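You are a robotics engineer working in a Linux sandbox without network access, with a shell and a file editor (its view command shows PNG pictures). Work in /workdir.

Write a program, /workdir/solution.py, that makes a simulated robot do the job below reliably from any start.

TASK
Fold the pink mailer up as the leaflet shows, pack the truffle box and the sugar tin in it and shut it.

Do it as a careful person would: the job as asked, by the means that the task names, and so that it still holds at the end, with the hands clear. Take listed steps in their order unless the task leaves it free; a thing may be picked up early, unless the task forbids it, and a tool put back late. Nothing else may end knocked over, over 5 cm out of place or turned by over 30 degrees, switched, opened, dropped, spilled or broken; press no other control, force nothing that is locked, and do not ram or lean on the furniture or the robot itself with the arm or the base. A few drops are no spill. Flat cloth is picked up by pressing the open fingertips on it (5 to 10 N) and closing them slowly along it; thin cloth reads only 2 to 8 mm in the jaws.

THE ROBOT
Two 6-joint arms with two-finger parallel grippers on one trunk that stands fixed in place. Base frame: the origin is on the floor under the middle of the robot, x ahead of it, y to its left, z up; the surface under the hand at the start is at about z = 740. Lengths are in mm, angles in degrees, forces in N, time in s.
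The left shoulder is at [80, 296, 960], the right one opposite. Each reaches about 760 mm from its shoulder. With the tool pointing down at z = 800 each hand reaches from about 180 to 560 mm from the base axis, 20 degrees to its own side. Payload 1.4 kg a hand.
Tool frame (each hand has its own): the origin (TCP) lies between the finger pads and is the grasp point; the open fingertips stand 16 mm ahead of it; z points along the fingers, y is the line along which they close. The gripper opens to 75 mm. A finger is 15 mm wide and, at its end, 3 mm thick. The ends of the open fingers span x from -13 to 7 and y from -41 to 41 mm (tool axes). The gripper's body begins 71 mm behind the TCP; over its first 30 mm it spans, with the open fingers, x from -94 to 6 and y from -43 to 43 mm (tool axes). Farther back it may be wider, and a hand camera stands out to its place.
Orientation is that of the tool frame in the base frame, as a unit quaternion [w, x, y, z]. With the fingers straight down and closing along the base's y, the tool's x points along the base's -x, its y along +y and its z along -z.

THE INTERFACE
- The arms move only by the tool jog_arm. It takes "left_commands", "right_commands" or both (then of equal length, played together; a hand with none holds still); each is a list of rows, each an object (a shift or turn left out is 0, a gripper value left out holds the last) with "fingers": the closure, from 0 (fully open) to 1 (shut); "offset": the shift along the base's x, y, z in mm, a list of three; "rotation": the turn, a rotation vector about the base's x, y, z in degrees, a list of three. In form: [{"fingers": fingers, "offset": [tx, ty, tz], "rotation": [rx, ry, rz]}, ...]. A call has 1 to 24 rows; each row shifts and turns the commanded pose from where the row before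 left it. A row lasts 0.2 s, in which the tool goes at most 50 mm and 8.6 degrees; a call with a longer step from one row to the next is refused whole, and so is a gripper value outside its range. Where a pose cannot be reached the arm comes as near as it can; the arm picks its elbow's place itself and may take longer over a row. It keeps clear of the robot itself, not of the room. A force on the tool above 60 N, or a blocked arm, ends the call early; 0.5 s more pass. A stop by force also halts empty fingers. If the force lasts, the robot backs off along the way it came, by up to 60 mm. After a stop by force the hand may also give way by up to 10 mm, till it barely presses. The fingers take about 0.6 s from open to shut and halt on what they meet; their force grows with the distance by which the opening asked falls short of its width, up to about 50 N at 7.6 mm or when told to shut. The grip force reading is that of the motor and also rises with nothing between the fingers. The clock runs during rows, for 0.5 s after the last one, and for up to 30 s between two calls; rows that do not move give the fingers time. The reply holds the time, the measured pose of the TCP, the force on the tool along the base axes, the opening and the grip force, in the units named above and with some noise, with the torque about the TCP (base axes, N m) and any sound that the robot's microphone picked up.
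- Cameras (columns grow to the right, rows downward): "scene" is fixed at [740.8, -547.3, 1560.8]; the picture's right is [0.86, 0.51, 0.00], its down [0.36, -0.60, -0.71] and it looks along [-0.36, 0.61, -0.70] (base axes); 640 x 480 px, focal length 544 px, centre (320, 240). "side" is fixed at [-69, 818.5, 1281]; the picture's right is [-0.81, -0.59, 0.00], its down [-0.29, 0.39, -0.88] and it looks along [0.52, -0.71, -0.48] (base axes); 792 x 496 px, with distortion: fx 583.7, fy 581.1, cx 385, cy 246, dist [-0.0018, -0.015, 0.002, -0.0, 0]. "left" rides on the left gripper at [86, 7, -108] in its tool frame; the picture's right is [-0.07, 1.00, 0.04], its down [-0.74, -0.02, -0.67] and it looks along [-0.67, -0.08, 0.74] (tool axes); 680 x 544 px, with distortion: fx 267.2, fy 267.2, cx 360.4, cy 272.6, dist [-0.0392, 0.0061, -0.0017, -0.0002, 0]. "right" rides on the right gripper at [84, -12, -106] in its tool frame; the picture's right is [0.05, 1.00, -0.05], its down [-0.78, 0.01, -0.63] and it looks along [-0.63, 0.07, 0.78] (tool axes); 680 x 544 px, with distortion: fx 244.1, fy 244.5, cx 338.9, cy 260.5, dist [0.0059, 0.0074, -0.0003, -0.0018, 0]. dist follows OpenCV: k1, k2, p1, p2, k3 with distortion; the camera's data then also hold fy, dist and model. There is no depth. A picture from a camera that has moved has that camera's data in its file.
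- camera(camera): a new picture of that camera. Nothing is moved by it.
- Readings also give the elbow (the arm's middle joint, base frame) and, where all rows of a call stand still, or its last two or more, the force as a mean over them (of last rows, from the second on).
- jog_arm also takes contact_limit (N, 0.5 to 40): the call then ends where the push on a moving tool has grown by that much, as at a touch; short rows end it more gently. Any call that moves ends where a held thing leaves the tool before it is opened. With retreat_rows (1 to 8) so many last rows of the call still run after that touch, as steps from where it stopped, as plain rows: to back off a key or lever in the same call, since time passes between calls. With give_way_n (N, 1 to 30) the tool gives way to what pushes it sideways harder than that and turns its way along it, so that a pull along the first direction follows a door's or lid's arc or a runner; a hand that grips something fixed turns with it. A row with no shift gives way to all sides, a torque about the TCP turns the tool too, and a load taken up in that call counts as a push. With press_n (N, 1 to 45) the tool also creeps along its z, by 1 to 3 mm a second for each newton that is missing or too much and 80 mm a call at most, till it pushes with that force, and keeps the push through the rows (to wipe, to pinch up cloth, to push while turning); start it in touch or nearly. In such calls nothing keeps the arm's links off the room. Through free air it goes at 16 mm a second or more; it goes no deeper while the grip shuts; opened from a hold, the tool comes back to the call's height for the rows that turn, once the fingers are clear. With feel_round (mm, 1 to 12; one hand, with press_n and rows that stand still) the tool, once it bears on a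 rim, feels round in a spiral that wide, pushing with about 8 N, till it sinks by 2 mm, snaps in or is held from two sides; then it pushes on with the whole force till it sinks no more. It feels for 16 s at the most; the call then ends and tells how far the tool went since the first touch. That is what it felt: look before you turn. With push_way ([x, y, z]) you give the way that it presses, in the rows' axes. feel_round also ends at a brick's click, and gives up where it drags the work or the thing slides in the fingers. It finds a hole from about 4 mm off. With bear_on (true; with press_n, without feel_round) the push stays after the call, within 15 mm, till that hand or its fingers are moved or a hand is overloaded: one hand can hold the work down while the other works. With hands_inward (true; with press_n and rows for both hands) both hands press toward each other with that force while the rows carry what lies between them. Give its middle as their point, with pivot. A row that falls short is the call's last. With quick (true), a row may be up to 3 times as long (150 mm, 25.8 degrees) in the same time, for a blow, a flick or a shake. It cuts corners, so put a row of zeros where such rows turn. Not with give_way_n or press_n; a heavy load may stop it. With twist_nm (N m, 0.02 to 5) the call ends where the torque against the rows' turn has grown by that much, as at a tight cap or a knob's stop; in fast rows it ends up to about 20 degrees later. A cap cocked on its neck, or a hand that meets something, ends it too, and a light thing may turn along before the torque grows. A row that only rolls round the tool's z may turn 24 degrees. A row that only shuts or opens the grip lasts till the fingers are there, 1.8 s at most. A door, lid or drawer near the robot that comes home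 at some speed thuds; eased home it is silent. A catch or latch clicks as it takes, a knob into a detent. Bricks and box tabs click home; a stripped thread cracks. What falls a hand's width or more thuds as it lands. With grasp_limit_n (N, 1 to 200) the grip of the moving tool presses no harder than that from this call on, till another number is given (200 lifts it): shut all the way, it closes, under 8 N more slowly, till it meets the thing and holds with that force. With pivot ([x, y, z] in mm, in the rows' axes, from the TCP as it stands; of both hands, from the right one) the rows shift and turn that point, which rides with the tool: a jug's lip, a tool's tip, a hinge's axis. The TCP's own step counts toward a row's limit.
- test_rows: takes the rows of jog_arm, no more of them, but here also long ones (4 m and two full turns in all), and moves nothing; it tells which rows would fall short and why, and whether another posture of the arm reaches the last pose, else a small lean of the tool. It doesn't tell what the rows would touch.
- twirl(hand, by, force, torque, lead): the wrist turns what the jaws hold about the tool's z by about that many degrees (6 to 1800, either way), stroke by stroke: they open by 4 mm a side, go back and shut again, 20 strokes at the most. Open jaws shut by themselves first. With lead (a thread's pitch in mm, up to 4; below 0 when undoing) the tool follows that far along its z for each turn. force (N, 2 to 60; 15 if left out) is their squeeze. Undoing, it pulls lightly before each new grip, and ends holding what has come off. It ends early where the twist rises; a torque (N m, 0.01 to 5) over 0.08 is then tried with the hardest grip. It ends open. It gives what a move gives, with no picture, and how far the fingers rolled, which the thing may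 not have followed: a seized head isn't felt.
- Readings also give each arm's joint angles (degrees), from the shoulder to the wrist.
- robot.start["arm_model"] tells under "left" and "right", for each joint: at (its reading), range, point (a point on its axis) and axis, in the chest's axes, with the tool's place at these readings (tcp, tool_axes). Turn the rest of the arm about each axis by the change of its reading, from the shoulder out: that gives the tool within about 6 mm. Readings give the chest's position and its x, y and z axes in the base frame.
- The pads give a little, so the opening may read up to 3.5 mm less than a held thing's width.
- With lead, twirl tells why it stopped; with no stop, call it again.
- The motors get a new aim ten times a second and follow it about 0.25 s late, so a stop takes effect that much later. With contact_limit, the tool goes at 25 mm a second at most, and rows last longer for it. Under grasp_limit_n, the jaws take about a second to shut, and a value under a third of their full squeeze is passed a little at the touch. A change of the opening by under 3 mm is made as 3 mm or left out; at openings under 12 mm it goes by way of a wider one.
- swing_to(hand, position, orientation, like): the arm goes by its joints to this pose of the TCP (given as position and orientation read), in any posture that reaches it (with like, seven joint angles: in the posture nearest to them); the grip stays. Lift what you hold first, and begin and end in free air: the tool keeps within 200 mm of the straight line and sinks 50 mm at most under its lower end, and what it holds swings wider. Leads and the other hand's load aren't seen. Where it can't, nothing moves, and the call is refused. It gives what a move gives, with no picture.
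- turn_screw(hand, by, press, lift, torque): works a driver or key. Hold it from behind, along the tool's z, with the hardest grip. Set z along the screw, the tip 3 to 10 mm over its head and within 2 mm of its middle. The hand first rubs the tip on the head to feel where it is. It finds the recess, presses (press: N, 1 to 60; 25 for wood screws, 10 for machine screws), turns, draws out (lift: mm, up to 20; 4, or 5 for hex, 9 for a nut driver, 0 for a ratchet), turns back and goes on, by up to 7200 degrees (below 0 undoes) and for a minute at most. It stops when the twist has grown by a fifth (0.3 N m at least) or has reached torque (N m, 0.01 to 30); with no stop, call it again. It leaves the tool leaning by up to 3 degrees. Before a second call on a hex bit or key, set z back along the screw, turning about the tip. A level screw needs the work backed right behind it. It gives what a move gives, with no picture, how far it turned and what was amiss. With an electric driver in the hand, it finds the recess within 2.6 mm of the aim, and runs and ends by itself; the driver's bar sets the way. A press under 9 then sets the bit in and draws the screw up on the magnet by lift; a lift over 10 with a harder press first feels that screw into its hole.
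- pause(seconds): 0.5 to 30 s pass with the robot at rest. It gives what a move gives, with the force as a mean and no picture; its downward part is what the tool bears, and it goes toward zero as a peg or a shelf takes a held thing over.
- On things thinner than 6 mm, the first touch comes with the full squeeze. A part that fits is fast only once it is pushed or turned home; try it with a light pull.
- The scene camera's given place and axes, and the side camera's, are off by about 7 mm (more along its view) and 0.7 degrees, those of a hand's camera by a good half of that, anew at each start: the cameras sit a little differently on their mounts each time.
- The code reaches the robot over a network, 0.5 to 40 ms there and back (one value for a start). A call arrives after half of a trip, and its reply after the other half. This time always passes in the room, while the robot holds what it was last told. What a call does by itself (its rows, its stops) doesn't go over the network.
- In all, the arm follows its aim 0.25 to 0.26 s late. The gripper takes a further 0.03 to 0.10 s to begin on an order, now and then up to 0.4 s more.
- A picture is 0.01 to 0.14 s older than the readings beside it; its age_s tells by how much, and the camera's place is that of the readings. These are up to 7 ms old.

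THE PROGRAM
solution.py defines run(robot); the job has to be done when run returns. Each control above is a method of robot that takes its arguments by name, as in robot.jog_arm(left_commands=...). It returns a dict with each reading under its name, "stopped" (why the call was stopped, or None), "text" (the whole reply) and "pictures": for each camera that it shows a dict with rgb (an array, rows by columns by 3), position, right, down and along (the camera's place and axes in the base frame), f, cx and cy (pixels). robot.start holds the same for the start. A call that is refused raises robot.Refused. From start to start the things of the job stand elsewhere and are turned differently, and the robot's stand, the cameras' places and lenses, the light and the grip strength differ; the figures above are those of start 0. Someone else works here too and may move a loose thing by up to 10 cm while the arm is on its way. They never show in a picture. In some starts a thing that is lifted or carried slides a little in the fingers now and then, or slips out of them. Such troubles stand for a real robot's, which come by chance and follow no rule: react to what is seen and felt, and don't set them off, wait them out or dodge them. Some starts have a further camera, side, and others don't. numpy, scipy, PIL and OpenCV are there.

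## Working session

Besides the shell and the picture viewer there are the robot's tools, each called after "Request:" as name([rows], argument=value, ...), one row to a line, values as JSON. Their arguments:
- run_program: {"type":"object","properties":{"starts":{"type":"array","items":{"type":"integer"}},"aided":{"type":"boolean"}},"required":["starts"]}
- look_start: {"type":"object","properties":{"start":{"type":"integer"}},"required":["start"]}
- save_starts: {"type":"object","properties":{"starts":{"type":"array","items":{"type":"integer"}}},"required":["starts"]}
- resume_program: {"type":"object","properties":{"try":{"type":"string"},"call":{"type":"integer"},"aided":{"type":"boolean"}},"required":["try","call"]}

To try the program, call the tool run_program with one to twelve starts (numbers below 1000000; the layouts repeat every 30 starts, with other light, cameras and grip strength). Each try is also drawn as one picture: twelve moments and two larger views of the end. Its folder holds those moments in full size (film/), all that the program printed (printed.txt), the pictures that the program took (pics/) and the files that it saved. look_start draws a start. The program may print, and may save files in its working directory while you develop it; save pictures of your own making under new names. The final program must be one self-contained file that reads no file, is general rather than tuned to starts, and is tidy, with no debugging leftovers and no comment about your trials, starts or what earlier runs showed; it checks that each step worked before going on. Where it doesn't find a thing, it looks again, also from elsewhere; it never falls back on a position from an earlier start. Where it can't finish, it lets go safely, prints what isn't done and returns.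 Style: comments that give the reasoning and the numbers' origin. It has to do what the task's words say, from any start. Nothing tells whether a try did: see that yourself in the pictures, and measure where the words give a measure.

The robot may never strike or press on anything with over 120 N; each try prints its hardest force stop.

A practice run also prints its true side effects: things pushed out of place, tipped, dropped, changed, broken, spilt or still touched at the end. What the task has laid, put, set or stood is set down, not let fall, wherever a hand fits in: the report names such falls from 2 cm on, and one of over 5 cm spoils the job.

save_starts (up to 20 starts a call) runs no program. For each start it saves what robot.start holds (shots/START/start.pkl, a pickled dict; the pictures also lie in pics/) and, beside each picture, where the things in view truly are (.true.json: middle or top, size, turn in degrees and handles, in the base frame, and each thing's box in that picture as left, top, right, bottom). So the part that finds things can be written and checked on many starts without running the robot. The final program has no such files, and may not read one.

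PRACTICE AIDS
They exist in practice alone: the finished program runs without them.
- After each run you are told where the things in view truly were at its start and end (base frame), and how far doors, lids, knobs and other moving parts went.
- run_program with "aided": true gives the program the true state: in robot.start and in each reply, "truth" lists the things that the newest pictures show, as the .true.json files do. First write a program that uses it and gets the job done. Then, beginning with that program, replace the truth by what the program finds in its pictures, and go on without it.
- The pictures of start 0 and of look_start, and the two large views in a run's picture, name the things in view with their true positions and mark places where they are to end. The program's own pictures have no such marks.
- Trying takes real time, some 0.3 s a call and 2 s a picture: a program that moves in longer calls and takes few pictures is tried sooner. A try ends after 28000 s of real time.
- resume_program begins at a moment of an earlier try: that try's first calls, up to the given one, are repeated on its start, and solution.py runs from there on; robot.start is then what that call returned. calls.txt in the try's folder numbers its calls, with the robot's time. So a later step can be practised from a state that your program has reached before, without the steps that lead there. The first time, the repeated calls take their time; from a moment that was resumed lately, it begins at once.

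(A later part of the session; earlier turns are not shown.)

```bash
cd /workdir; cat src/e_motion.py
```

```text
# ------------------------------------------------------------------------------------------------
# Moving.  The joints are springs, so a push is made by commanding each joint beyond its place by
# torque / stiffness, and it is felt from how far the joints stay behind their command.
# ------------------------------------------------------------------------------------------------

STIFFNESS = np.radians([80, 80, 80, 10, 10, 10])  # N m per degree, from pressing on the table
FRICTION_LAG = vec(0.16, 0.32, 0.26, 0.3, 0.24, 0.2)  # degrees by which a moving joint trails
OPEN = 75.0
TIP = vec(2, 0, 16)  # the middle of the fingers' ends
PAD = vec(1, 0, 8)  # where shut jaws bear on card


class Aim:
    """A waypoint: the tool point `at` lies at `point` and pushes with `force`; the jaws are `gap` apart."""

    def __init__(self, point, axes, gap, at=TIP, force=(0, 0, 0)):
        self.point, self.axes, self.gap = vec(*point), axes, gap
        self.at, self.force = vec(*at), vec(*force)
        self.pose = pose_of(axes, self.point - axes @ self.at)
        self.shapes = {}

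    def but(self, shift=0, **changes):
        given = dict(point=self.point + shift, axes=self.axes, gap=self.gap, at=self.at, force=self.force)
        return Aim(**given | changes)

    def slack(self, shift=0):
        return self.but(shift, force=(0, 0, 0))

    def carried(self, change):
        return self.but(point=place(change, self.point), axes=change[:3, :3] @ self.axes)

    def toward(self, other, share):
        def mix(first, second):
            return first + (second - first) * share

        return Aim(mix(place(self.pose, other.at), other.point),
                   rot(rotvec_of(other.axes @ self.axes.T) * share) @ self.axes,
                   mix(self.gap, other.gap), other.at, mix(self.force, other.force))


def tool_axes(camera_heading, lean=(0, 0)):
    """Fingers down, the camera toward a heading, then the wrist leant by so many degrees along x and y."""
    return rot((-lean[1], lean[0], 0)) @ rot_z(camera_heading) @ np.diag([1.0, -1, -1])


def balls(*stations):
    """A row of touching balls through stations (x, y, z, radius)."""
    return np.vstack([steps(vec(*a), vec(*b), max(4, 0.4 * (a[3] + b[3]))) for a, b in zip(stations, stations[1:])])


# The robot's shape as balls, from the given sizes and from pictures.  A finger is a three-cornered
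# plate: its edge on the camera's side runs along z, the other at 45 degrees.
FINGER_BALLS = np.vstack([balls((5.7, 1.3, 14.7, 1.3), (-4, 11, -48, 11)),
                          balls((-1.5, 1.3, 14.7, 1.3), (-30, 6, -22, 6), (-52, 9, -43, 10), (-82, 12, -58, 15))])
HAND_BALLS = np.vstack([*(balls((-82, y, -68, 13), (-6, y, -68, 13)) for y in (-30, 0, 30)),
                        balls((-44, 0, -166, 29), (-44, 0, -100, 29)), balls((-10, 0, -120, 9), (75, 0, -120, 9)),
                        [(90, 0, -116, 24)]])
LINK_BALLS = [balls((0, 0, 130, 33), (0, 0, 264, 38)), balls((0, 0, 0, 48), (60, 0, 60, 48), (110, 0, 60, 30), (245, 0, 60, 30)),
              vec((0, 0, 0, 36), (74, 0, 50, 32), (74, 0, 70, 32))]
FINGERS = 2 * len(FINGER_BALLS)
GRIPPER = FINGERS + len(HAND_BALLS)
RADII = np.vstack([FINGER_BALLS, FINGER_BALLS, HAND_BALLS, *LINK_BALLS])[:, 3]


def arm_balls(side, q, gap):
    """The balls' centres: first the fingers, then the rest of the hand, then the links."""
    *links, _, tool = link_poses(side, q)
    finger = FINGER_BALLS + vec(0, gap / 2, 0, 0)
    parts = [(tool, np.vstack([finger, finger * vec(1, -1, 1, 1), HAND_BALLS])), *zip(links, LINK_BALLS)]
    return np.vstack([place(pose, part[:, :3]) for pose, part in parts])


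class Arm:
    """One arm: what it was told, what it reads, and where it truly is."""

    def __init__(self, side, reply):
        self.side, self.sign = side, SIDES[side]
        self.calibration = Calibration(side)
        self.correction = np.eye(4)
        self.way_out = []
        self.lag, self.trim = np.zeros(6), np.zeros(6)
        self.read(reply)
        self.told_gap = self.gap
        self.start_afresh()

    def read(self, reply):
        w, x, y, z = reply[f"{self.side}_orientation"]
        self.reading = pose_of(Rotation.from_quat([x, y, z, w]).as_matrix(), reply[f"{self.side}_position"])
        self.joints = solve_joints(self.side, self.reading)[0]
        self.gap = reply[f"{self.side}_width"]

    def start_afresh(self):
        self.told, self.wanted, self.lag = self.reading, self.joints, np.zeros(6)
        self.aim_here()

    def aim_here(self):
        pose = self.correction @ tool_pose(self.side, self.wanted + self.calibration.joint_error(self.wanted))
        self.aim = Aim(place(pose, TIP), pose[:3, :3], self.told_gap)

    @property
    def pose(self):
        error = self.calibration.joint_error(self.joints, self.aim.force, self.aim.at)
        return self.correction @ tool_pose(self.side, self.joints + error)

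    @property
    def point(self):
        return place(self.pose, self.aim.at)

    @property
    def push(self):
        """The force that the tool exerts, good to a newton or two."""
        behind = (solve_joints(self.side, self.told)[0] - self.lag - self.trim - self.joints) / FRICTION_LAG
        slopes = levers(self.side, self.joints, self.aim.at) / (STIFFNESS * FRICTION_LAG)[:, None]
        return np.linalg.lstsq(slopes, behind, rcond=None)[0]

    def joints_for(self, aim):
        """What the joints should read at an aim, what to add for its force, and the room to the limits."""
        q = solve_joints(self.side, inverse(self.correction) @ aim.pose)
        wanted = q[0] - self.calibration.joint_error(q[0], aim.force, aim.at)
        spring = levers(self.side, wanted, aim.at) @ aim.force / STIFFNESS
        return wanted, spring, min(q[1], (wanted + spring - JOINT_LOW).min(), (JOINT_HIGH - wanted - spring).min())

    def shape_at(self, aim):
        """The arm's balls where they are and where they are commanded to be, and its room to its own limits.
        The robot keeps itself clear by the commanded posture, keeps its hands 160 mm ahead of its middle,
        and takes an arm for blocked whose joint stays some 20 degrees behind."""
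        if self.side not in aim.shapes:
            wanted, spring, joint_room = self.joints_for(aim)
            q = solve_joints(self.side, inverse(self.correction) @ aim.pose)[0]
            told = arm_balls(self.side, wanted + spring, aim.gap)
            room = min(2 * joint_room, 4 * (17 - np.abs(spring).max()),
                       (told[:, 0] - RADII)[np.r_[:GRIPPER, -3:0]].min() - 160)
            aim.shapes[self.side] = (place(self.correction, arm_balls(self.side, q, aim.gap)), told,
                                     room if joint_room > 0 else joint_room - 50)
        return aim.shapes[self.side]

    def row_to(self, aim):
        wanted, spring, _ = self.joints_for(aim)
        self.lag = np.clip(self.lag + 2 * (wanted - self.wanted), -FRICTION_LAG, FRICTION_LAG)
        change = change_between(self.told, tool_pose(self.side, wanted + spring + self.lag + self.trim))
        change /= max(1, norm(change[:3]) / 49, norm(change[3:]) / 8.5)
        self.told = pose_of(rot(change[3:]) @ self.told[:3, :3], self.told[:3, 3] + change[:3])
        self.aim, self.wanted = aim, wanted
        if abs(aim.gap - self.told_gap) > 3.1 or aim.gap == 0:  # The jaws make no steps under 3 mm.
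            self.told_gap = aim.gap
        return {"offset": change[:3].tolist(), "rotation": change[3:].tolist(),
                "fingers": float(np.clip(1 - self.told_gap / OPEN, 0, 1))}


class Rig:
    """Both arms and the cameras, with what is known of the things that they must keep clear of."""

    def __init__(self, robot):
        self.robot = robot
        self.left, self.right = self.arms = [Arm(side, robot.start) for side in SIDES]
        self.fixed_cameras = [name for name in ("scene", "side") if name in robot.start["pictures"]]
        self.mailer = None
        self.clicks = 0

    @property
    def table(self):
        return self.mailer.middle[2] - HALF_CARD

    def other(self, arm):
        return self.left if arm is self.right else self.right

    def take(self, reply):
        for arm in self.arms:
            arm.read(reply)
        self.clicks += reply["text"].count("click")

    def follow(self, paths, speed=30, rest=0, **options):
        """Runs arms through their lists of aims side by side, at `speed` millimetres a row."""
        rows = [{arm: arm.aim for arm in paths}]
        for i in range(max(len(path) for path in paths.values())):
            legs = {arm: (rows[-1][arm], path[min(i, len(path) - 1)]) for arm, path in paths.items()}
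            # A newton of push is some 4 mm of command.
            count = math.ceil(max(max(norm(end.point - place(start.pose, end.at)) / speed, 0.5,
                                      norm(end.force - start.force) * 4 / max(speed, 10),
                                      norm(rotvec_of(end.axes @ start.axes.T)) / min(7.5, speed))
                                  for start, end in legs.values()) - 1e-6)
            rows += [{arm: start.toward(end, (k + 1) / count) for arm, (start, end) in legs.items()} for k in range(count)]
        rows = rows[1:] + rows[-1:] * rest
        for first in range(0, len(rows), 24):
            reply = self.robot.jog_arm(**options, **{
                f"{arm.side}_commands": [arm.row_to(row[arm]) for row in rows[first:first + 24]] for arm in paths})
            self.take(reply)
            stopped = reply["stopped"] or ("out of reach" if "short" in reply["text"] else "")
            if stopped:
                debug(stopped, reply["left_contact_force"], reply["right_contact_force"])
                for arm in paths:
                    arm.start_afresh()
                if "left the tool" not in stopped:
                    raise Trouble(f"a move ended early: {stopped}")
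                # Card that gives way between the jaws also counts as a thing lost.
                done = first + int(re.search(r"row (\d+)", stopped)[1]) - 1
                return self.follow({arm: [row[arm] for row in rows[done:]] for arm in paths}, speed, **options)

    def move(self, arm, *aims, **options):
        self.follow({arm: aims}, **options)

    def room(self, arm, aim, beside=None, mailer=None, touching=()):
        """An arm's least spare room (about millimetres) at an aim, with the other arm at the aim `beside`.
        The fingers may touch the table, card that lies on it and the panels named."""
        mailer = mailer or self.mailer
        centres, told, own_room = arm.shape_at(aim)
        if own_room < -50:
            return own_room
        spare = [own_room, (centres[:, 2] - RADII)[FINGERS:].min() - self.table - 8,
                 (mailer.distance(centres[FINGERS:]) - RADII[FINGERS:]).min() - 3,
                 (mailer.distance(centres[:FINGERS], [*mailer.lying(), *touching]) - RADII[:FINGERS]).min() * 2]
        if beside:
            others = self.other(arm).shape_at(beside)
            true, told = (cdist(*pair) - RADII - RADII[:, None] for pair in zip((centres, told), others))
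            spare += [true.min() - 3, told[GRIPPER:].min() - 22, told[:, GRIPPER:].min() - 22]
        return min(spare)

    def travel(self, arm, goal):
        """Takes one arm through free air, joint by joint, by way of a detour if the straight way is blocked."""
        other, start = self.other(arm), arm.aim.slack()
        arm.correction = arm.calibration.root

        def between(first, last):
            ends = [solve_joints(arm.side, inverse(arm.correction) @ aim.pose)[0] for aim in (first, last)]
            poses = [arm.correction @ tool_pose(arm.side, q) for q in steps(*ends, 2.5)[1:-1]]
            return [Aim(place(pose, TIP), pose[:3, :3], last.gap) for pose in poses] + [last]

        def spare(aim):
            return min(self.room(arm, aim, other.aim), place(aim.pose, TIP)[2] - self.table)

        def room_along(path, at_first, at_last, worst=-np.inf):
            # Near its ends a path can have no more room than they have.
            least = np.inf
            for k in sorted(range(len(path) - 1), key=lambda k: abs(k - len(path) / 2)):
                least = min(least, spare(path[k]) - min(30, at_first - 2 + 2 * k, at_last + 2 * (len(path) - k - 3)))
                if least < worst:
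                    break
            return least

        def exits(aim):
            ways = [-aim.axes[:, 2], *itertools.product((-1, 0, 1), (-1, 0, 1), (0.4, 1.5))]
            ends = [end for end in (aim.but(90 * unit(way)) for way in ways) if arm.joints_for(end)[2] > 0]
            ends.sort(key=lambda end: -room_along([*between(aim, end), end], spare(aim), np.inf))
            return [[], *([end] for end in ends[:4]), *([end, end.but(80 * EZ)] for end in ends[:1])]

        def routes():
            yield start, goal
            ways = itertools.product(exits(start), ([], [self.parked(arm)]), exits(goal))
            yield from sorted(([start, *out, *middle, *back[::-1], goal] for out, middle, back in ways), key=len)

        at_start, at_goal, best = spare(start), spare(goal), (-np.inf, None)
        for route in routes():
            if all(arm.joints_for(aim)[2] > 0 for aim in route[1:]):
                path = [aim for leg in zip(route, route[1:]) for aim in between(*leg)]
                best = max(best, (room_along(path, at_start, at_goal, best[0]), path), key=lambda entry: entry[0])
                if best[0] >= 0:
                    break
        if best[0] < 0: explain_travel(self, arm, best, at_start, at_goal)
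        if best[1] is None or min(map(spare, best[1])) < min(0, at_start, at_goal) - 4:
            raise Trouble(f"no free way for the {arm.side} arm")
        # Every second point is a row, and the last rows slow down.
        *path, before, goal = start, *best[1]
        self.move(arm, *path[1::2], *(before.toward(goal, share) for share in (0, 0.7, 1)), speed=48)
        # What is left of the miss in free air is the error in the robot's own weight compensation.
        arm.trim = arm.trim + 0.3 * (arm.wanted - arm.joints)

    def bring(self, goals):
        """Takes the arms to their goals in turn.  The second first makes way if it has to."""
        (first, goal), *_ = goals.items()
        if self.room(first, goal, self.other(first).aim) < min(15, self.room(first, goal)):
            self.park(self.other(first))
        for arm, goal in goals.items():
            self.travel(arm, goal)

    def parked(self, arm):
        return Aim((330, -340 * arm.sign, self.table + 200), tool_axes(180), arm.aim.gap)

    def park(self, *arms):
        for arm in arms:
            if norm(place(arm.aim.pose, TIP) - self.parked(arm).point) > 20:
                self.travel(arm, self.parked(arm))

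    def fixed_views(self):
        return [View(self.robot.camera(camera=name)["pictures"][name]) for name in self.fixed_cameras]

    def view(self, arm):
        """A hand's picture, with the calibrated pose of its camera and the other arm masked."""
        view = View(self.robot.camera(camera=arm.side)["pictures"][arm.side])
        arm.correction = arm.calibration.root
        view.side, view.joints, view.gap = arm.side, arm.joints, arm.gap
        view.mount = inverse(arm.reading) @ view.pose
        view.pose = arm.pose @ arm.calibration.mount(view.mount)
        view.anchor, view.doubt = arm.pose[:3, 3], vec(1.5, 1.5, 1.5, 0.35, 0.35, 0.35)
        centres = self.other(arm).shape_at(self.other(arm).aim)[0]
        sizes = 1.25 * RADII * view.focal[0] / np.maximum((centres - view.eye) @ view.pose[:3, 2], 40)
        for pixel, size in zip(view.pixels(centres[GRIPPER:]), sizes[GRIPPER:]):
            cv2.circle(view.hidden, tuple(int(c) for c in pixel), int(size), 1, -1)
        return view
```

```bash
cd /workdir; cat src/h_strokes.py src/i_flaps.py
```

```text
# ------------------------------------------------------------------------------------------------
# Working with one hand while the other holds.  A stroke is a list of stages: an aim for the working
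# hand, and the mailer as it is then.  A plan makes a stroke for a mailer.
# ------------------------------------------------------------------------------------------------


def choose(options, room_of, enough=6):
    """The first of the options that leaves enough room, or else the one that leaves most."""
    best = (-np.inf, None)
    for option in options:
        least = np.inf
        for room in room_of(option):
            least = min(least, room)
            if least <= best[0]:
                break
        best = max(best, (least, option), key=lambda entry: entry[0])
        if best[0] >= enough:
            break
    explain(*best) if best[0] < enough else 0
    if best[0] < -4:
        raise Trouble("the hands find no room")
    return best[1]


def presses(rig, arm, point, force, gap):
    """Ways for a hand to press the card down with both fingertips at a point."""
    for lean, turn in itertools.product((15, 28, 40), (0, 25, -25, 45, -45, 75, -75)):
        toward = heading(arm_root(arm.side) - point) + turn
        press = Aim(point, tool_axes(toward, lean * vec(cos(toward), sin(toward))), gap, (6.5, 0, 16), -force * EZ)
        if rig.room(arm, press) > 0:
            yield press


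def floor_holds(rig, arm, stages, rows=(0, 12, 24, -20, 33), columns=(0, 20, -20, 45, -45, 70, -70)):
    """Holds on the flat card, each after the aim that leads to it.  Those near the line of the stroke's push
    come first; with open jaws and 30 N a hold stands about 1 N m of twist."""
    points = [rig.mailer.point(x * arm.sign, y, HALF_CARD) for y in rows for x in columns]
    twists = [max(abs(np.cross(aim.point - point, aim.force)[2]) for aim, _ in stages) for point in points]
    force = 12 + 1.4 * max(norm(aim.force) for aim, _ in stages)
    for twist, point in sorted(zip(twists, points), key=lambda entry: entry[0]):
        for press in presses(rig, arm, point, force, 70 if twist > 500 else 40) if twist < 1100 else ():
            yield press.slack(25 * EZ), press


def coarse_first(stroke):
    """The stages in the order in which room is checked: the ends, then ever more between."""
    return [stroke[0], stroke[-1], *(stroke[k] for k in sorted(range(1, len(stroke) - 1), key=lambda k: -(k & -k)))]


def set_up(rig, arm, plans, touching, holds=floor_holds):
    """Picks a plan and brings the hand to its start.  The other hand takes hold of the mailer, unless it
    already holds it.  Gives the stroke's aims, for the mailer as it is seen from there."""
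    holder, before = rig.other(arm), rig.mailer
    holding = holder.aim.force.any()

    def options():
        for plan in plans:
            stages = coarse_first(plan(before))
            if all(rig.room(arm, aim, None, state, touching) > -4 for aim, state in stages):
                for above, hold in [(holder.aim, holder.aim)] if holding else holds(rig, holder, stages):
                    yield plan, stages, above, hold

    def room_of(option):
        _, stages, above, hold = option
        yield from (rig.room(arm, aim, braced(hold, aim), state, touching) for aim, state in stages)
        if not holding:
            yield from (rig.room(holder, above, aim, state) for aim, state in stages[:2])
            astride = hold.but(gap=above.gap)
            yield from (rig.room(holder, braced(astride, aim), None, state) for aim, state in stages)

    plan, stages, above, hold = choose(options(), room_of)
    debug(plan.keywords, place(inverse(before.pose), hold.point)[:2], before.axes.T @ hold.axes[:, 2] * 10)
    if holding:
        rig.travel(arm, stages[0][0])
        look(rig, arm)
    else:
        rig.bring({holder: above, arm: stages[0][0]})
        look(rig, arm, holder)
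        above, hold = (aim.carried(rig.mailer.pose @ inverse(before.pose)) for aim in (above, hold))
        holder.way_out = [hold.slack(), hold.slack().but(gap=above.gap), above]
        rig.move(holder, *holder.way_out[::-1], hold, speed=15)
    return [aim for aim, _ in plan(rig.mailer)]


def braced(hold, aim):
    """The hold, pushing against the working hand: the card slides easily on the table."""
    return hold.but(force=vec(*-0.7 * aim.force[:2], hold.force[2])) if aim.force.any() or hold.force[:2].any() else hold


def work(rig, arm, *aims, **options):
    holder = rig.other(arm)
    rig.follow({arm: aims, holder: [braced(holder.aim, aim) for aim in aims]}, **options)


def drive(rig, arm, aims, parts, most, **options):
    """Works through the aims in some parts.  Creases differ, so the push that was missing at the end of one
    part, up to `most`, is added in the next."""
    ways, extra = [unit(way + 1e-9) for way in np.gradient([aim.point for aim in aims], axis=0)], 0
    for part in [*np.array_split(range(len(aims)), parts), [-1]]:
        work(rig, arm, *(aims[k].but(force=aims[k].force + extra * ways[k]) for k in part), **options)
        extra = np.clip((arm.push - aims[part[-1]].force) @ ways[part[-1]], 0, most)
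        if CHUNK: show(rig, arm); truth(rig, arm.side)


def let_go(rig, holder):
    rig.move(holder, *holder.way_out, speed=20)


# ------------------------------------------------------------------------------------------------
# Folding the tray.  The card keeps only a good half of any bend, somewhat more if it is held for some
# seconds.  So a flap that is to stand upright by itself has to be folded nearly flat first.
# ------------------------------------------------------------------------------------------------


def crease_torque(mailer, name, angle):
    """About what it takes (N mm) to bend a crease to this angle, as felt by the arm.  A crease is springy
    up to where it was bent before, a fresh one for 8 degrees, and it softens as it is bent farther."""
    rest = max(mailer.angles[name], 0)
    strength = PANEL[name].crease_length * np.interp(angle, (45, 110), (1.8, 1.0)) * (0.6 if "inner" in name else 1)
    return strength * np.clip((angle - rest) / ((30 if "inner" in name else 8) + 0.85 * rest), 0, 1)


def side_angles(side, outer, top, inner):
    return {f"{side} outer wall": outer, f"{side} wall top": top, f"{side} inner wall": inner}


def hook(mailer, arm, panel, tilt, pitch, gap=36):
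    """Jaws that open across a crease on the table.  The aim's point is the tip of the outer finger's inner face."""
    homeward = panel.axis * np.sign(mailer.way(*panel.axis) @ (arm_root(arm.side) - mailer.middle))
    axes = mailer.axes @ tool_axes(heading(homeward), tilt * panel.away + pitch * homeward)
    at = vec(2 + min(pitch, 4.5), math.copysign(gap / 2, axes[:, 1] @ mailer.way(*panel.away)), 16)
    return Aim(mailer.middle, axes, gap, at)


def scoop_stroke(mailer, arm, name, last, across, pitch):
    """A fingertip pushes on the cut edge of a flat flap and lifts it by friction.  That is about 0.65, so the
    push is some three times the lift."""
    panel = PANEL[name]
    spot, finger = panel.spot(panel.length, across), hook(mailer, arm, panel, 4, pitch)
    push = 4.5 + 1.8 * crease_torque(Mailer(mailer.pose), name, 30) / panel.length
    stages = []
    for angle in np.r_[0:10:2.5, steps(10, last, 5)]:
        state = mailer.folded({name: angle})
        lean = push * np.interp(angle, (25, 60), (1, 0.7))
        force = state.way(*(crease_torque(mailer, name, angle) / panel.length * EZ - lean * panel.away), on=name)
        stages.append((finger.but(point=state.point(*spot, on=name), force=force), state))
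    # The flap follows the finger back, instead of snapping.
    behind, rest = mailer.way(*panel.away), mailer.folded({name: last / 2})
    back = [(aim.but(force=0.3 * aim.force), state) for aim, state in stages[::-2] if state.angles[name] > 0.6 * last]
    return [(stages[0][0].slack(8 * behind + 30 * EZ), mailer), *stages, *back,
            (finger.but(point=rest.point(*spot, on=name) + 10 * behind + 30 * EZ), rest)]


def fold_stroke(mailer, arm, name, last, across, pitch):
    """A finger gets behind the edge of a flap that stands off the table, and folds it over."""
    panel = PANEL[name]
    finger, stages = hook(mailer, arm, panel, 12, pitch), []
    for angle in steps(mailer.angles[name], last, 8):
        state = mailer.folded({name: angle})
        depth = min(15, 0.6 * panel.length * sin(min(angle, 90)))
        inward = finger.axes[:, 2] if angle < 78 else -state.way(*panel.away, on=name)
        force = state.way(0, 0, crease_torque(mailer, name, angle) / (panel.length - 8), on=name)
        stages.append((finger.but(point=state.point(*panel.spot(panel.length, across), on=name) + depth * inward,
                                  force=force), state))
    # The flap follows the finger back, instead of snapping up.
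    back = [(aim.slack(), state) for aim, state in stages[::-2] if state.angles[name] > 0.6 * last]
    behind = stages[0][0].slack(mailer.way(*panel.away) * 10)
    return [(behind.but(30 * EZ), mailer), (behind, mailer), *stages, *back, (back[-1][0].but(35 * EZ), back[-1][1])]


def finish_stroke(rig, arm, creases):
    let_go(rig, rig.other(arm))
    look(rig, arm, rig.other(arm), creases={crease: 5 for crease in creases})


def holds_for(name):
    return partial(floor_holds, rows=(85, 40, 20)) if PANEL[name].parent == "back wall" else floor_holds


def scoop(rig, arm, name, last, acrosses, seconds=0.5):
    """Lifts a flat flap off the table."""
    plans = (partial(scoop_stroke, arm=arm, name=name, last=last, across=across, pitch=pitch)
             for pitch in (0, 8, 16) for across in acrosses)
    start, at_edge, *aims = set_up(rig, arm, plans, [name], holds_for(name))
    highest = int(np.argmax([aim.point[2] for aim in aims[:-1]]))
    behind = rig.mailer.way(*PANEL[name].away)
    # The fingertip sticks to the table, so it may only just touch it on its way to the edge.
    outside = at_edge.slack(5 * behind)
    work(rig, arm, start, outside.but(6 * EZ), outside.but(-1.5 * EZ), speed=12)
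    floor = np.clip((arm.point - outside.point)[2] - 1.5, -4, 0) * EZ
    work(rig, arm, at_edge.but(floor, force=at_edge.force - 2.5 * EZ), speed=4, rest=2)
    show(rig, arm)
    found = floor + behind * np.clip((arm.point - at_edge.point) @ behind, -5, 1)
    drive(rig, arm, [aim.but(found) for aim in aims[:highest + 1]], 1, 1.5, speed=12)
    rig.robot.pause(seconds=seconds)
    work(rig, arm, *aims[highest + 1:], speed=20)
    finish_stroke(rig, arm, [name])


def fold_over(rig, arm, name, last, acrosses, seconds):
    """Folds a flap that stands off the table to the angle `last`, and keeps it there for a while."""
    plans = (partial(fold_stroke, arm=arm, name=name, last=last, across=across, pitch=pitch)
             for pitch in (20, 35, 5) for across in acrosses[::-1])
    aims = set_up(rig, arm, plans, [name], holds_for(name))
    deepest = max(k for k, aim in enumerate(aims) if aim.force.any())
    work(rig, arm, *aims[:deepest + 1], speed=12)
    # Beyond 135 degrees the front wall's ears meet the sides, and each degree takes about a newton more.
    while (missing := last - rig.mailer.angle_to(name, arm.point)) > 1 and arm.aim.force[2] > -35:
        rig.move(arm, arm.aim.but(force=arm.aim.force - max(missing, 2) * EZ))
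    rig.robot.pause(seconds=seconds)
    show(rig, arm); truth(rig, arm.side)
    work(rig, arm, *aims[deepest + 1:], speed=20)
    finish_stroke(rig, arm, [name])


def crease_front_wall(rig, arm):
    acrosses = [x * arm.sign for x in (26, 50)]
    scoop(rig, arm, "front wall", 45, acrosses)
    truth(rig)
    fold_over(rig, arm, "front wall", 154, acrosses, 6)


def crease_back_ear(rig, arm):
    name = f"{arm.side} back ear"
    scoop(rig, arm, name, 50, [85])
    truth(rig)
    fold_over(rig, arm, name, 148, [85], 5)


def crease_side(rig, arm):
    scoop(rig, arm, f"{arm.side} inner wall", 66, [0, -15], 6)


def raise_stroke(mailer, side, last, lean, slant):
    """Takes the inner wall by its faces and pulls the outer wall up by it, till the hand leans inward by `lean`."""
    outer, top, name = side_angles(side, 0, 0, 0)
    panel, fold = PANEL[name], mailer.angles[name]
    z, x = -panel.away * cos(slant) + EY * sin(slant), -EY * cos(slant) - panel.away * sin(slant)

    def stage(angle, gap, off=0, pull=0):
        state = mailer.folded({outer: angle, name: min(fold, 90 + lean - angle - mailer.angles[top])})
        point = state.point(*panel.spot(42, 0) + HALF_CARD * EZ - off * z, on=name)
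        force = state.way(0, 0, pull * crease_torque(mailer, outer, angle) / (INNER_X - OUTER_X), on=outer)
        return Aim(point, state.frame(name)[:3, :3] @ np.c_[x, np.cross(z, x), z], gap, force=force), state

    first, rest = mailer.angles[outer], 0.58 * last
    return [stage(first, 26, 40), stage(first, 26), *(stage(angle, 0, pull=1) for angle in steps(first, last, 6)),
            *(stage(angle, 0) for angle in steps(last - 8, rest, 8)), stage(rest, 36), stage(rest, 36), stage(rest, 36, 45)]


def raise_side(rig, arm):
    walls = list(side_angles(arm.side, 0, 0, 0))
    plans = (partial(raise_stroke, side=arm.side, last=88, lean=lean, slant=slant) for lean in (25, 15, 5) for slant in (10, 32))
    start, astride, *aims = set_up(rig, arm, plans, walls)
    highest = max(k for k, aim in enumerate(aims) if aim.force.any())
    rig.move(arm, start, astride, speed=15)
    rig.move(arm, aims[0], rest=3)
    drive(rig, arm, aims[:highest + 1], 3, 3)
    rig.robot.pause(seconds=6)
    work(rig, arm, *aims[highest + 1:])
    finish_stroke(rig, arm, walls)


def turn_stroke(mailer, name, last, radius, across, slant, camera_side):
    """Takes an upright flap by its faces from above and turns it round its crease.  A pure twist does not
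    tip the panel that the flap hangs on.  The wrist slants away from the crease."""
    panel = PANEL[name]
    down = EY * -np.sign(across)
    z, x = down * cos(slant) - panel.away * sin(slant), camera_side * (panel.away * cos(slant) + down * sin(slant))

    def stage(angle, gap, off=0):
        state = mailer.folded({name: angle, panel.parent: min(mailer.angles[panel.parent], 92 if angle > 20 else 180)})
        axes = state.folded({name: max(angle, 0)}).frame(name)[:3, :3] @ np.c_[x, np.cross(z, x), z]
        return Aim(state.point(*panel.spot(radius, across) + HALF_CARD * EZ, on=name) - off * axes[:, 2], axes, gap), state

    # The wrist cannot turn much more than 150 degrees, so a flap that is bent backward is first pushed straight.
    first, rest = mailer.angles[name], 0.6 * last
    return [stage(first, 56, 50), stage(first, 56), stage(max(first, 0), 56),
            *(stage(angle, 0) for angle in np.r_[steps(max(first, 0), last, 7.5), steps(last, rest, 7.5)]),
            stage(rest, 24), stage(rest, 24), stage(rest, 24, 50)]


def turn_flap(rig, arm, name, plans, seconds):
    start, astride, straight, *aims = set_up(rig, arm, plans, [name], partial(floor_holds, columns=(70, 130)))
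    deepest = int(np.argmax([norm(rotvec_of(aim.axes @ start.axes.T)) for aim in aims]))
    rig.move(arm, start, astride, straight, speed=15)
    rig.move(arm, aims[0], rest=3)
    show(rig, arm)
    work(rig, arm, *aims[:deepest + 1])
    rig.robot.pause(seconds=seconds)
    show(rig, arm); truth(rig, arm.side)
    work(rig, arm, *aims[deepest + 1:])
    finish_stroke(rig, arm, [name])


def crease_front_ear(rig, arm):
    name = f"{arm.side} front ear"
    turn_flap(rig, arm, name, (partial(turn_stroke, name=name, last=150, radius=40, across=-100, slant=slant, camera_side=-1)
                               for slant in (15, 22, 8, 0, 30)), 6)


def ear_grip(mailer, side, angle, gap, off=0):
    """A stage with the jaws on a back ear, while the back wall stands at this angle.  For the first half
    of the way the ear swivels in the grip; then the hand turns with it, away from the lid."""
    ear = f"{side} back ear"
    state = mailer.folded({"back wall": angle, ear: np.interp(angle, (10, 45), (mailer.angles[ear], 90))})
    axes = mailer.axes @ tool_axes(-90, (0, -max(0, angle - 48)))
    point = state.point(*PANEL[ear].spot(42, 88) + HALF_CARD * EZ, on=ear)
    return Aim(point - off * axes[:, 2], axes, gap, PAD), state


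def pull_stroke(mailer, side):
    """Pulls the back wall half way up by an ear.  The lid's weight and the swivelling add 250 N mm."""
    first, stages = max(mailer.angles["back wall"], 0), []
    for angle in steps(first, 48, 4):
        aim, state = ear_grip(mailer, side, angle, 0)
        lever = np.cross(mailer.way(1, 0, 0), aim.point - mailer.point(0, WALL_Y, 0))
        stages.append((aim.but(force=lever / (lever @ lever) * (crease_torque(mailer, "back wall", angle) + 250)), state))
    return [ear_grip(mailer, side, first, 36, 45), ear_grip(mailer, side, first, 36), *stages]


def raise_back_wall(rig, arm):
    """Leaves the hand pushing a back ear down on the base.  That holds the back wall upright, and the tray too."""
    ear = f"{arm.side} back ear"
    start, astride, *aims = set_up(rig, arm, [partial(pull_stroke, side=arm.side)], [ear])
    rig.move(arm, start, astride, speed=15)
    rig.move(arm, astride.but(gap=0), rest=5, grasp_limit_n=16)
    drive(rig, arm, aims, 2, 4)
    work(rig, arm, aims[-1].but(force=-10 * EZ), grasp_limit_n=200)
    rig.mailer = rig.mailer.folded({"back wall": 48, ear: 90})
    let_go(rig, rig.other(arm))
    rig.park(rig.other(arm))
    show(rig, arm); truth(rig, "scene")
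    rig.move(arm, *(ear_grip(rig.mailer, arm.side, angle, 0)[0].but(force=-12 * EZ) for angle in steps(48, 92, 6)))
    # With the ear on the base the wall leans in by 2 degrees, and the wings would be in the side walls' way.
    upright = Aim(arm.point, arm.pose[:3, :3], 0, PAD, -5 * EZ)
    back = upright.carried(motion(np.r_[0, 0, 0, rig.mailer.way(-6, 0, 0)], rig.mailer.point(0, WALL_Y, 0)))
    rig.move(arm, upright, back, back.but(force=-8 * EZ))
    show(rig, arm)
    rig.mailer = rig.mailer.folded({"back wall": 88})


def plumb_stroke(mailer, side, lean):
    """Takes the front wall between the jaws for a moment, which leaves it at 88 degrees.  The side's top
    only fits if it stands between 86 (else the ear is too high) and 90."""
    sign, state = SIDES[side], mailer.folded({"front wall": 88})
    axes = mailer.axes @ tool_axes(90 - 90 * sign, (lean * sign, -2))
    grip = Aim(state.point(55 * sign, -114, 0, on="front wall"), axes, 0, PAD)
    return [(grip.but(-40 * axes[:, 2], gap=36), mailer), (grip.but(gap=36), mailer), (grip, state)]


def plumb_front_wall(rig, arm):
    plans = (partial(plumb_stroke, side=arm.side, lean=lean) for lean in (10, 16, 22, 30))
    start, astride, grip = set_up(rig, arm, plans, ["front wall"])
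    rig.move(arm, start, astride, grip, speed=15, rest=2)
    show(rig, arm); truth(rig, arm.side)
    rig.move(arm, astride, astride, start)
    rig.mailer = rig.mailer.folded({"front wall": 88})


def roll_stroke(mailer, side, across, slant):
    """One finger pushes a side up till it leans on the front and back walls, and wipes it over the ears.  Of
    the two creases there, the one that gives first takes the whole bend; a push close above them makes that
    the lower one.  With the other finger behind the outer wall the hand then rolls the inner wall down."""
    walls = outer, top, name = list(side_angles(side, 0, 0, 0))
    sign, first = SIDES[side], vec(*(mailer.angles[wall] for wall in walls))

    def stage(angles, off=(0, 0)):
        state, fold = mailer.folded(side_angles(side, *angles)), angles[1] + angles[2]
        radius, lean = np.interp(fold, (130, 160), (9, 46)), np.interp(sum(angles), (80, 190, 270), (35, 28, 0))
        point = state.point(*PANEL[name].spot(radius + off[0], across) - off[1] * EZ, on=name)
        behind = OUTER_X + HALF_CARD + np.interp(fold, (100, 135, 150), (60, 20, 2))
        gap = min(OPEN, (behind - sign * place(inverse(mailer.pose), point)[0]) / cos(lean)) if fold > 95 else OPEN
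        inward = np.interp(angles[0] + angles[1] - first[1], (first[0], 95, 107, 150, 175), (0, 1.5, 3.5, 1.5, 0))
        down = np.interp(angles[1] - first[1], (0, 5, 17, 60), (0, 1, 7, 11)) * np.interp(fold, (135, 150), (1, 0.6))
        force = mailer.way(-sign * inward, 0, -down)
        return Aim(point, mailer.axes @ rot_y(sign * lean) @ tool_axes(-90, (0, -slant)), gap, (6, sign * gap / 2, 16), force), state

    corners = [first, vec(90, first[1] + 5, first[2] + 8), vec(90, 20, first[2] + 16), vec(90, 92, first[2] + 12), vec(90, 90, 90)]
    return [stage(first, (70, 18)), stage(first, (0, 18)), stage(first),
            *(stage(angles) for leg in zip(corners, corners[1:]) for angles in steps(*leg, 8)[1:])]


def roll_side(rig, arm):
    walls = side_angles(arm.side, 90, 90, 90)
    plans = (partial(roll_stroke, side=arm.side, across=across, slant=slant) for across in (20, 14) for slant in (45, 42))
    aims = set_up(rig, arm, plans, [*walls, f"{arm.side} front ear", f"{arm.side} back ear"])
    hardest = int(np.argmin([aim.force[2] - 0.01 * k for k, aim in enumerate(aims)]))
    work(rig, arm, *aims[:hardest + 1], speed=16)
    rig.robot.pause(seconds=5)
    show(rig, arm); truth(rig, arm.side)
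    work(rig, arm, *aims[hardest + 1:], speed=16)
    rig.mailer = rig.mailer.folded(walls)
```

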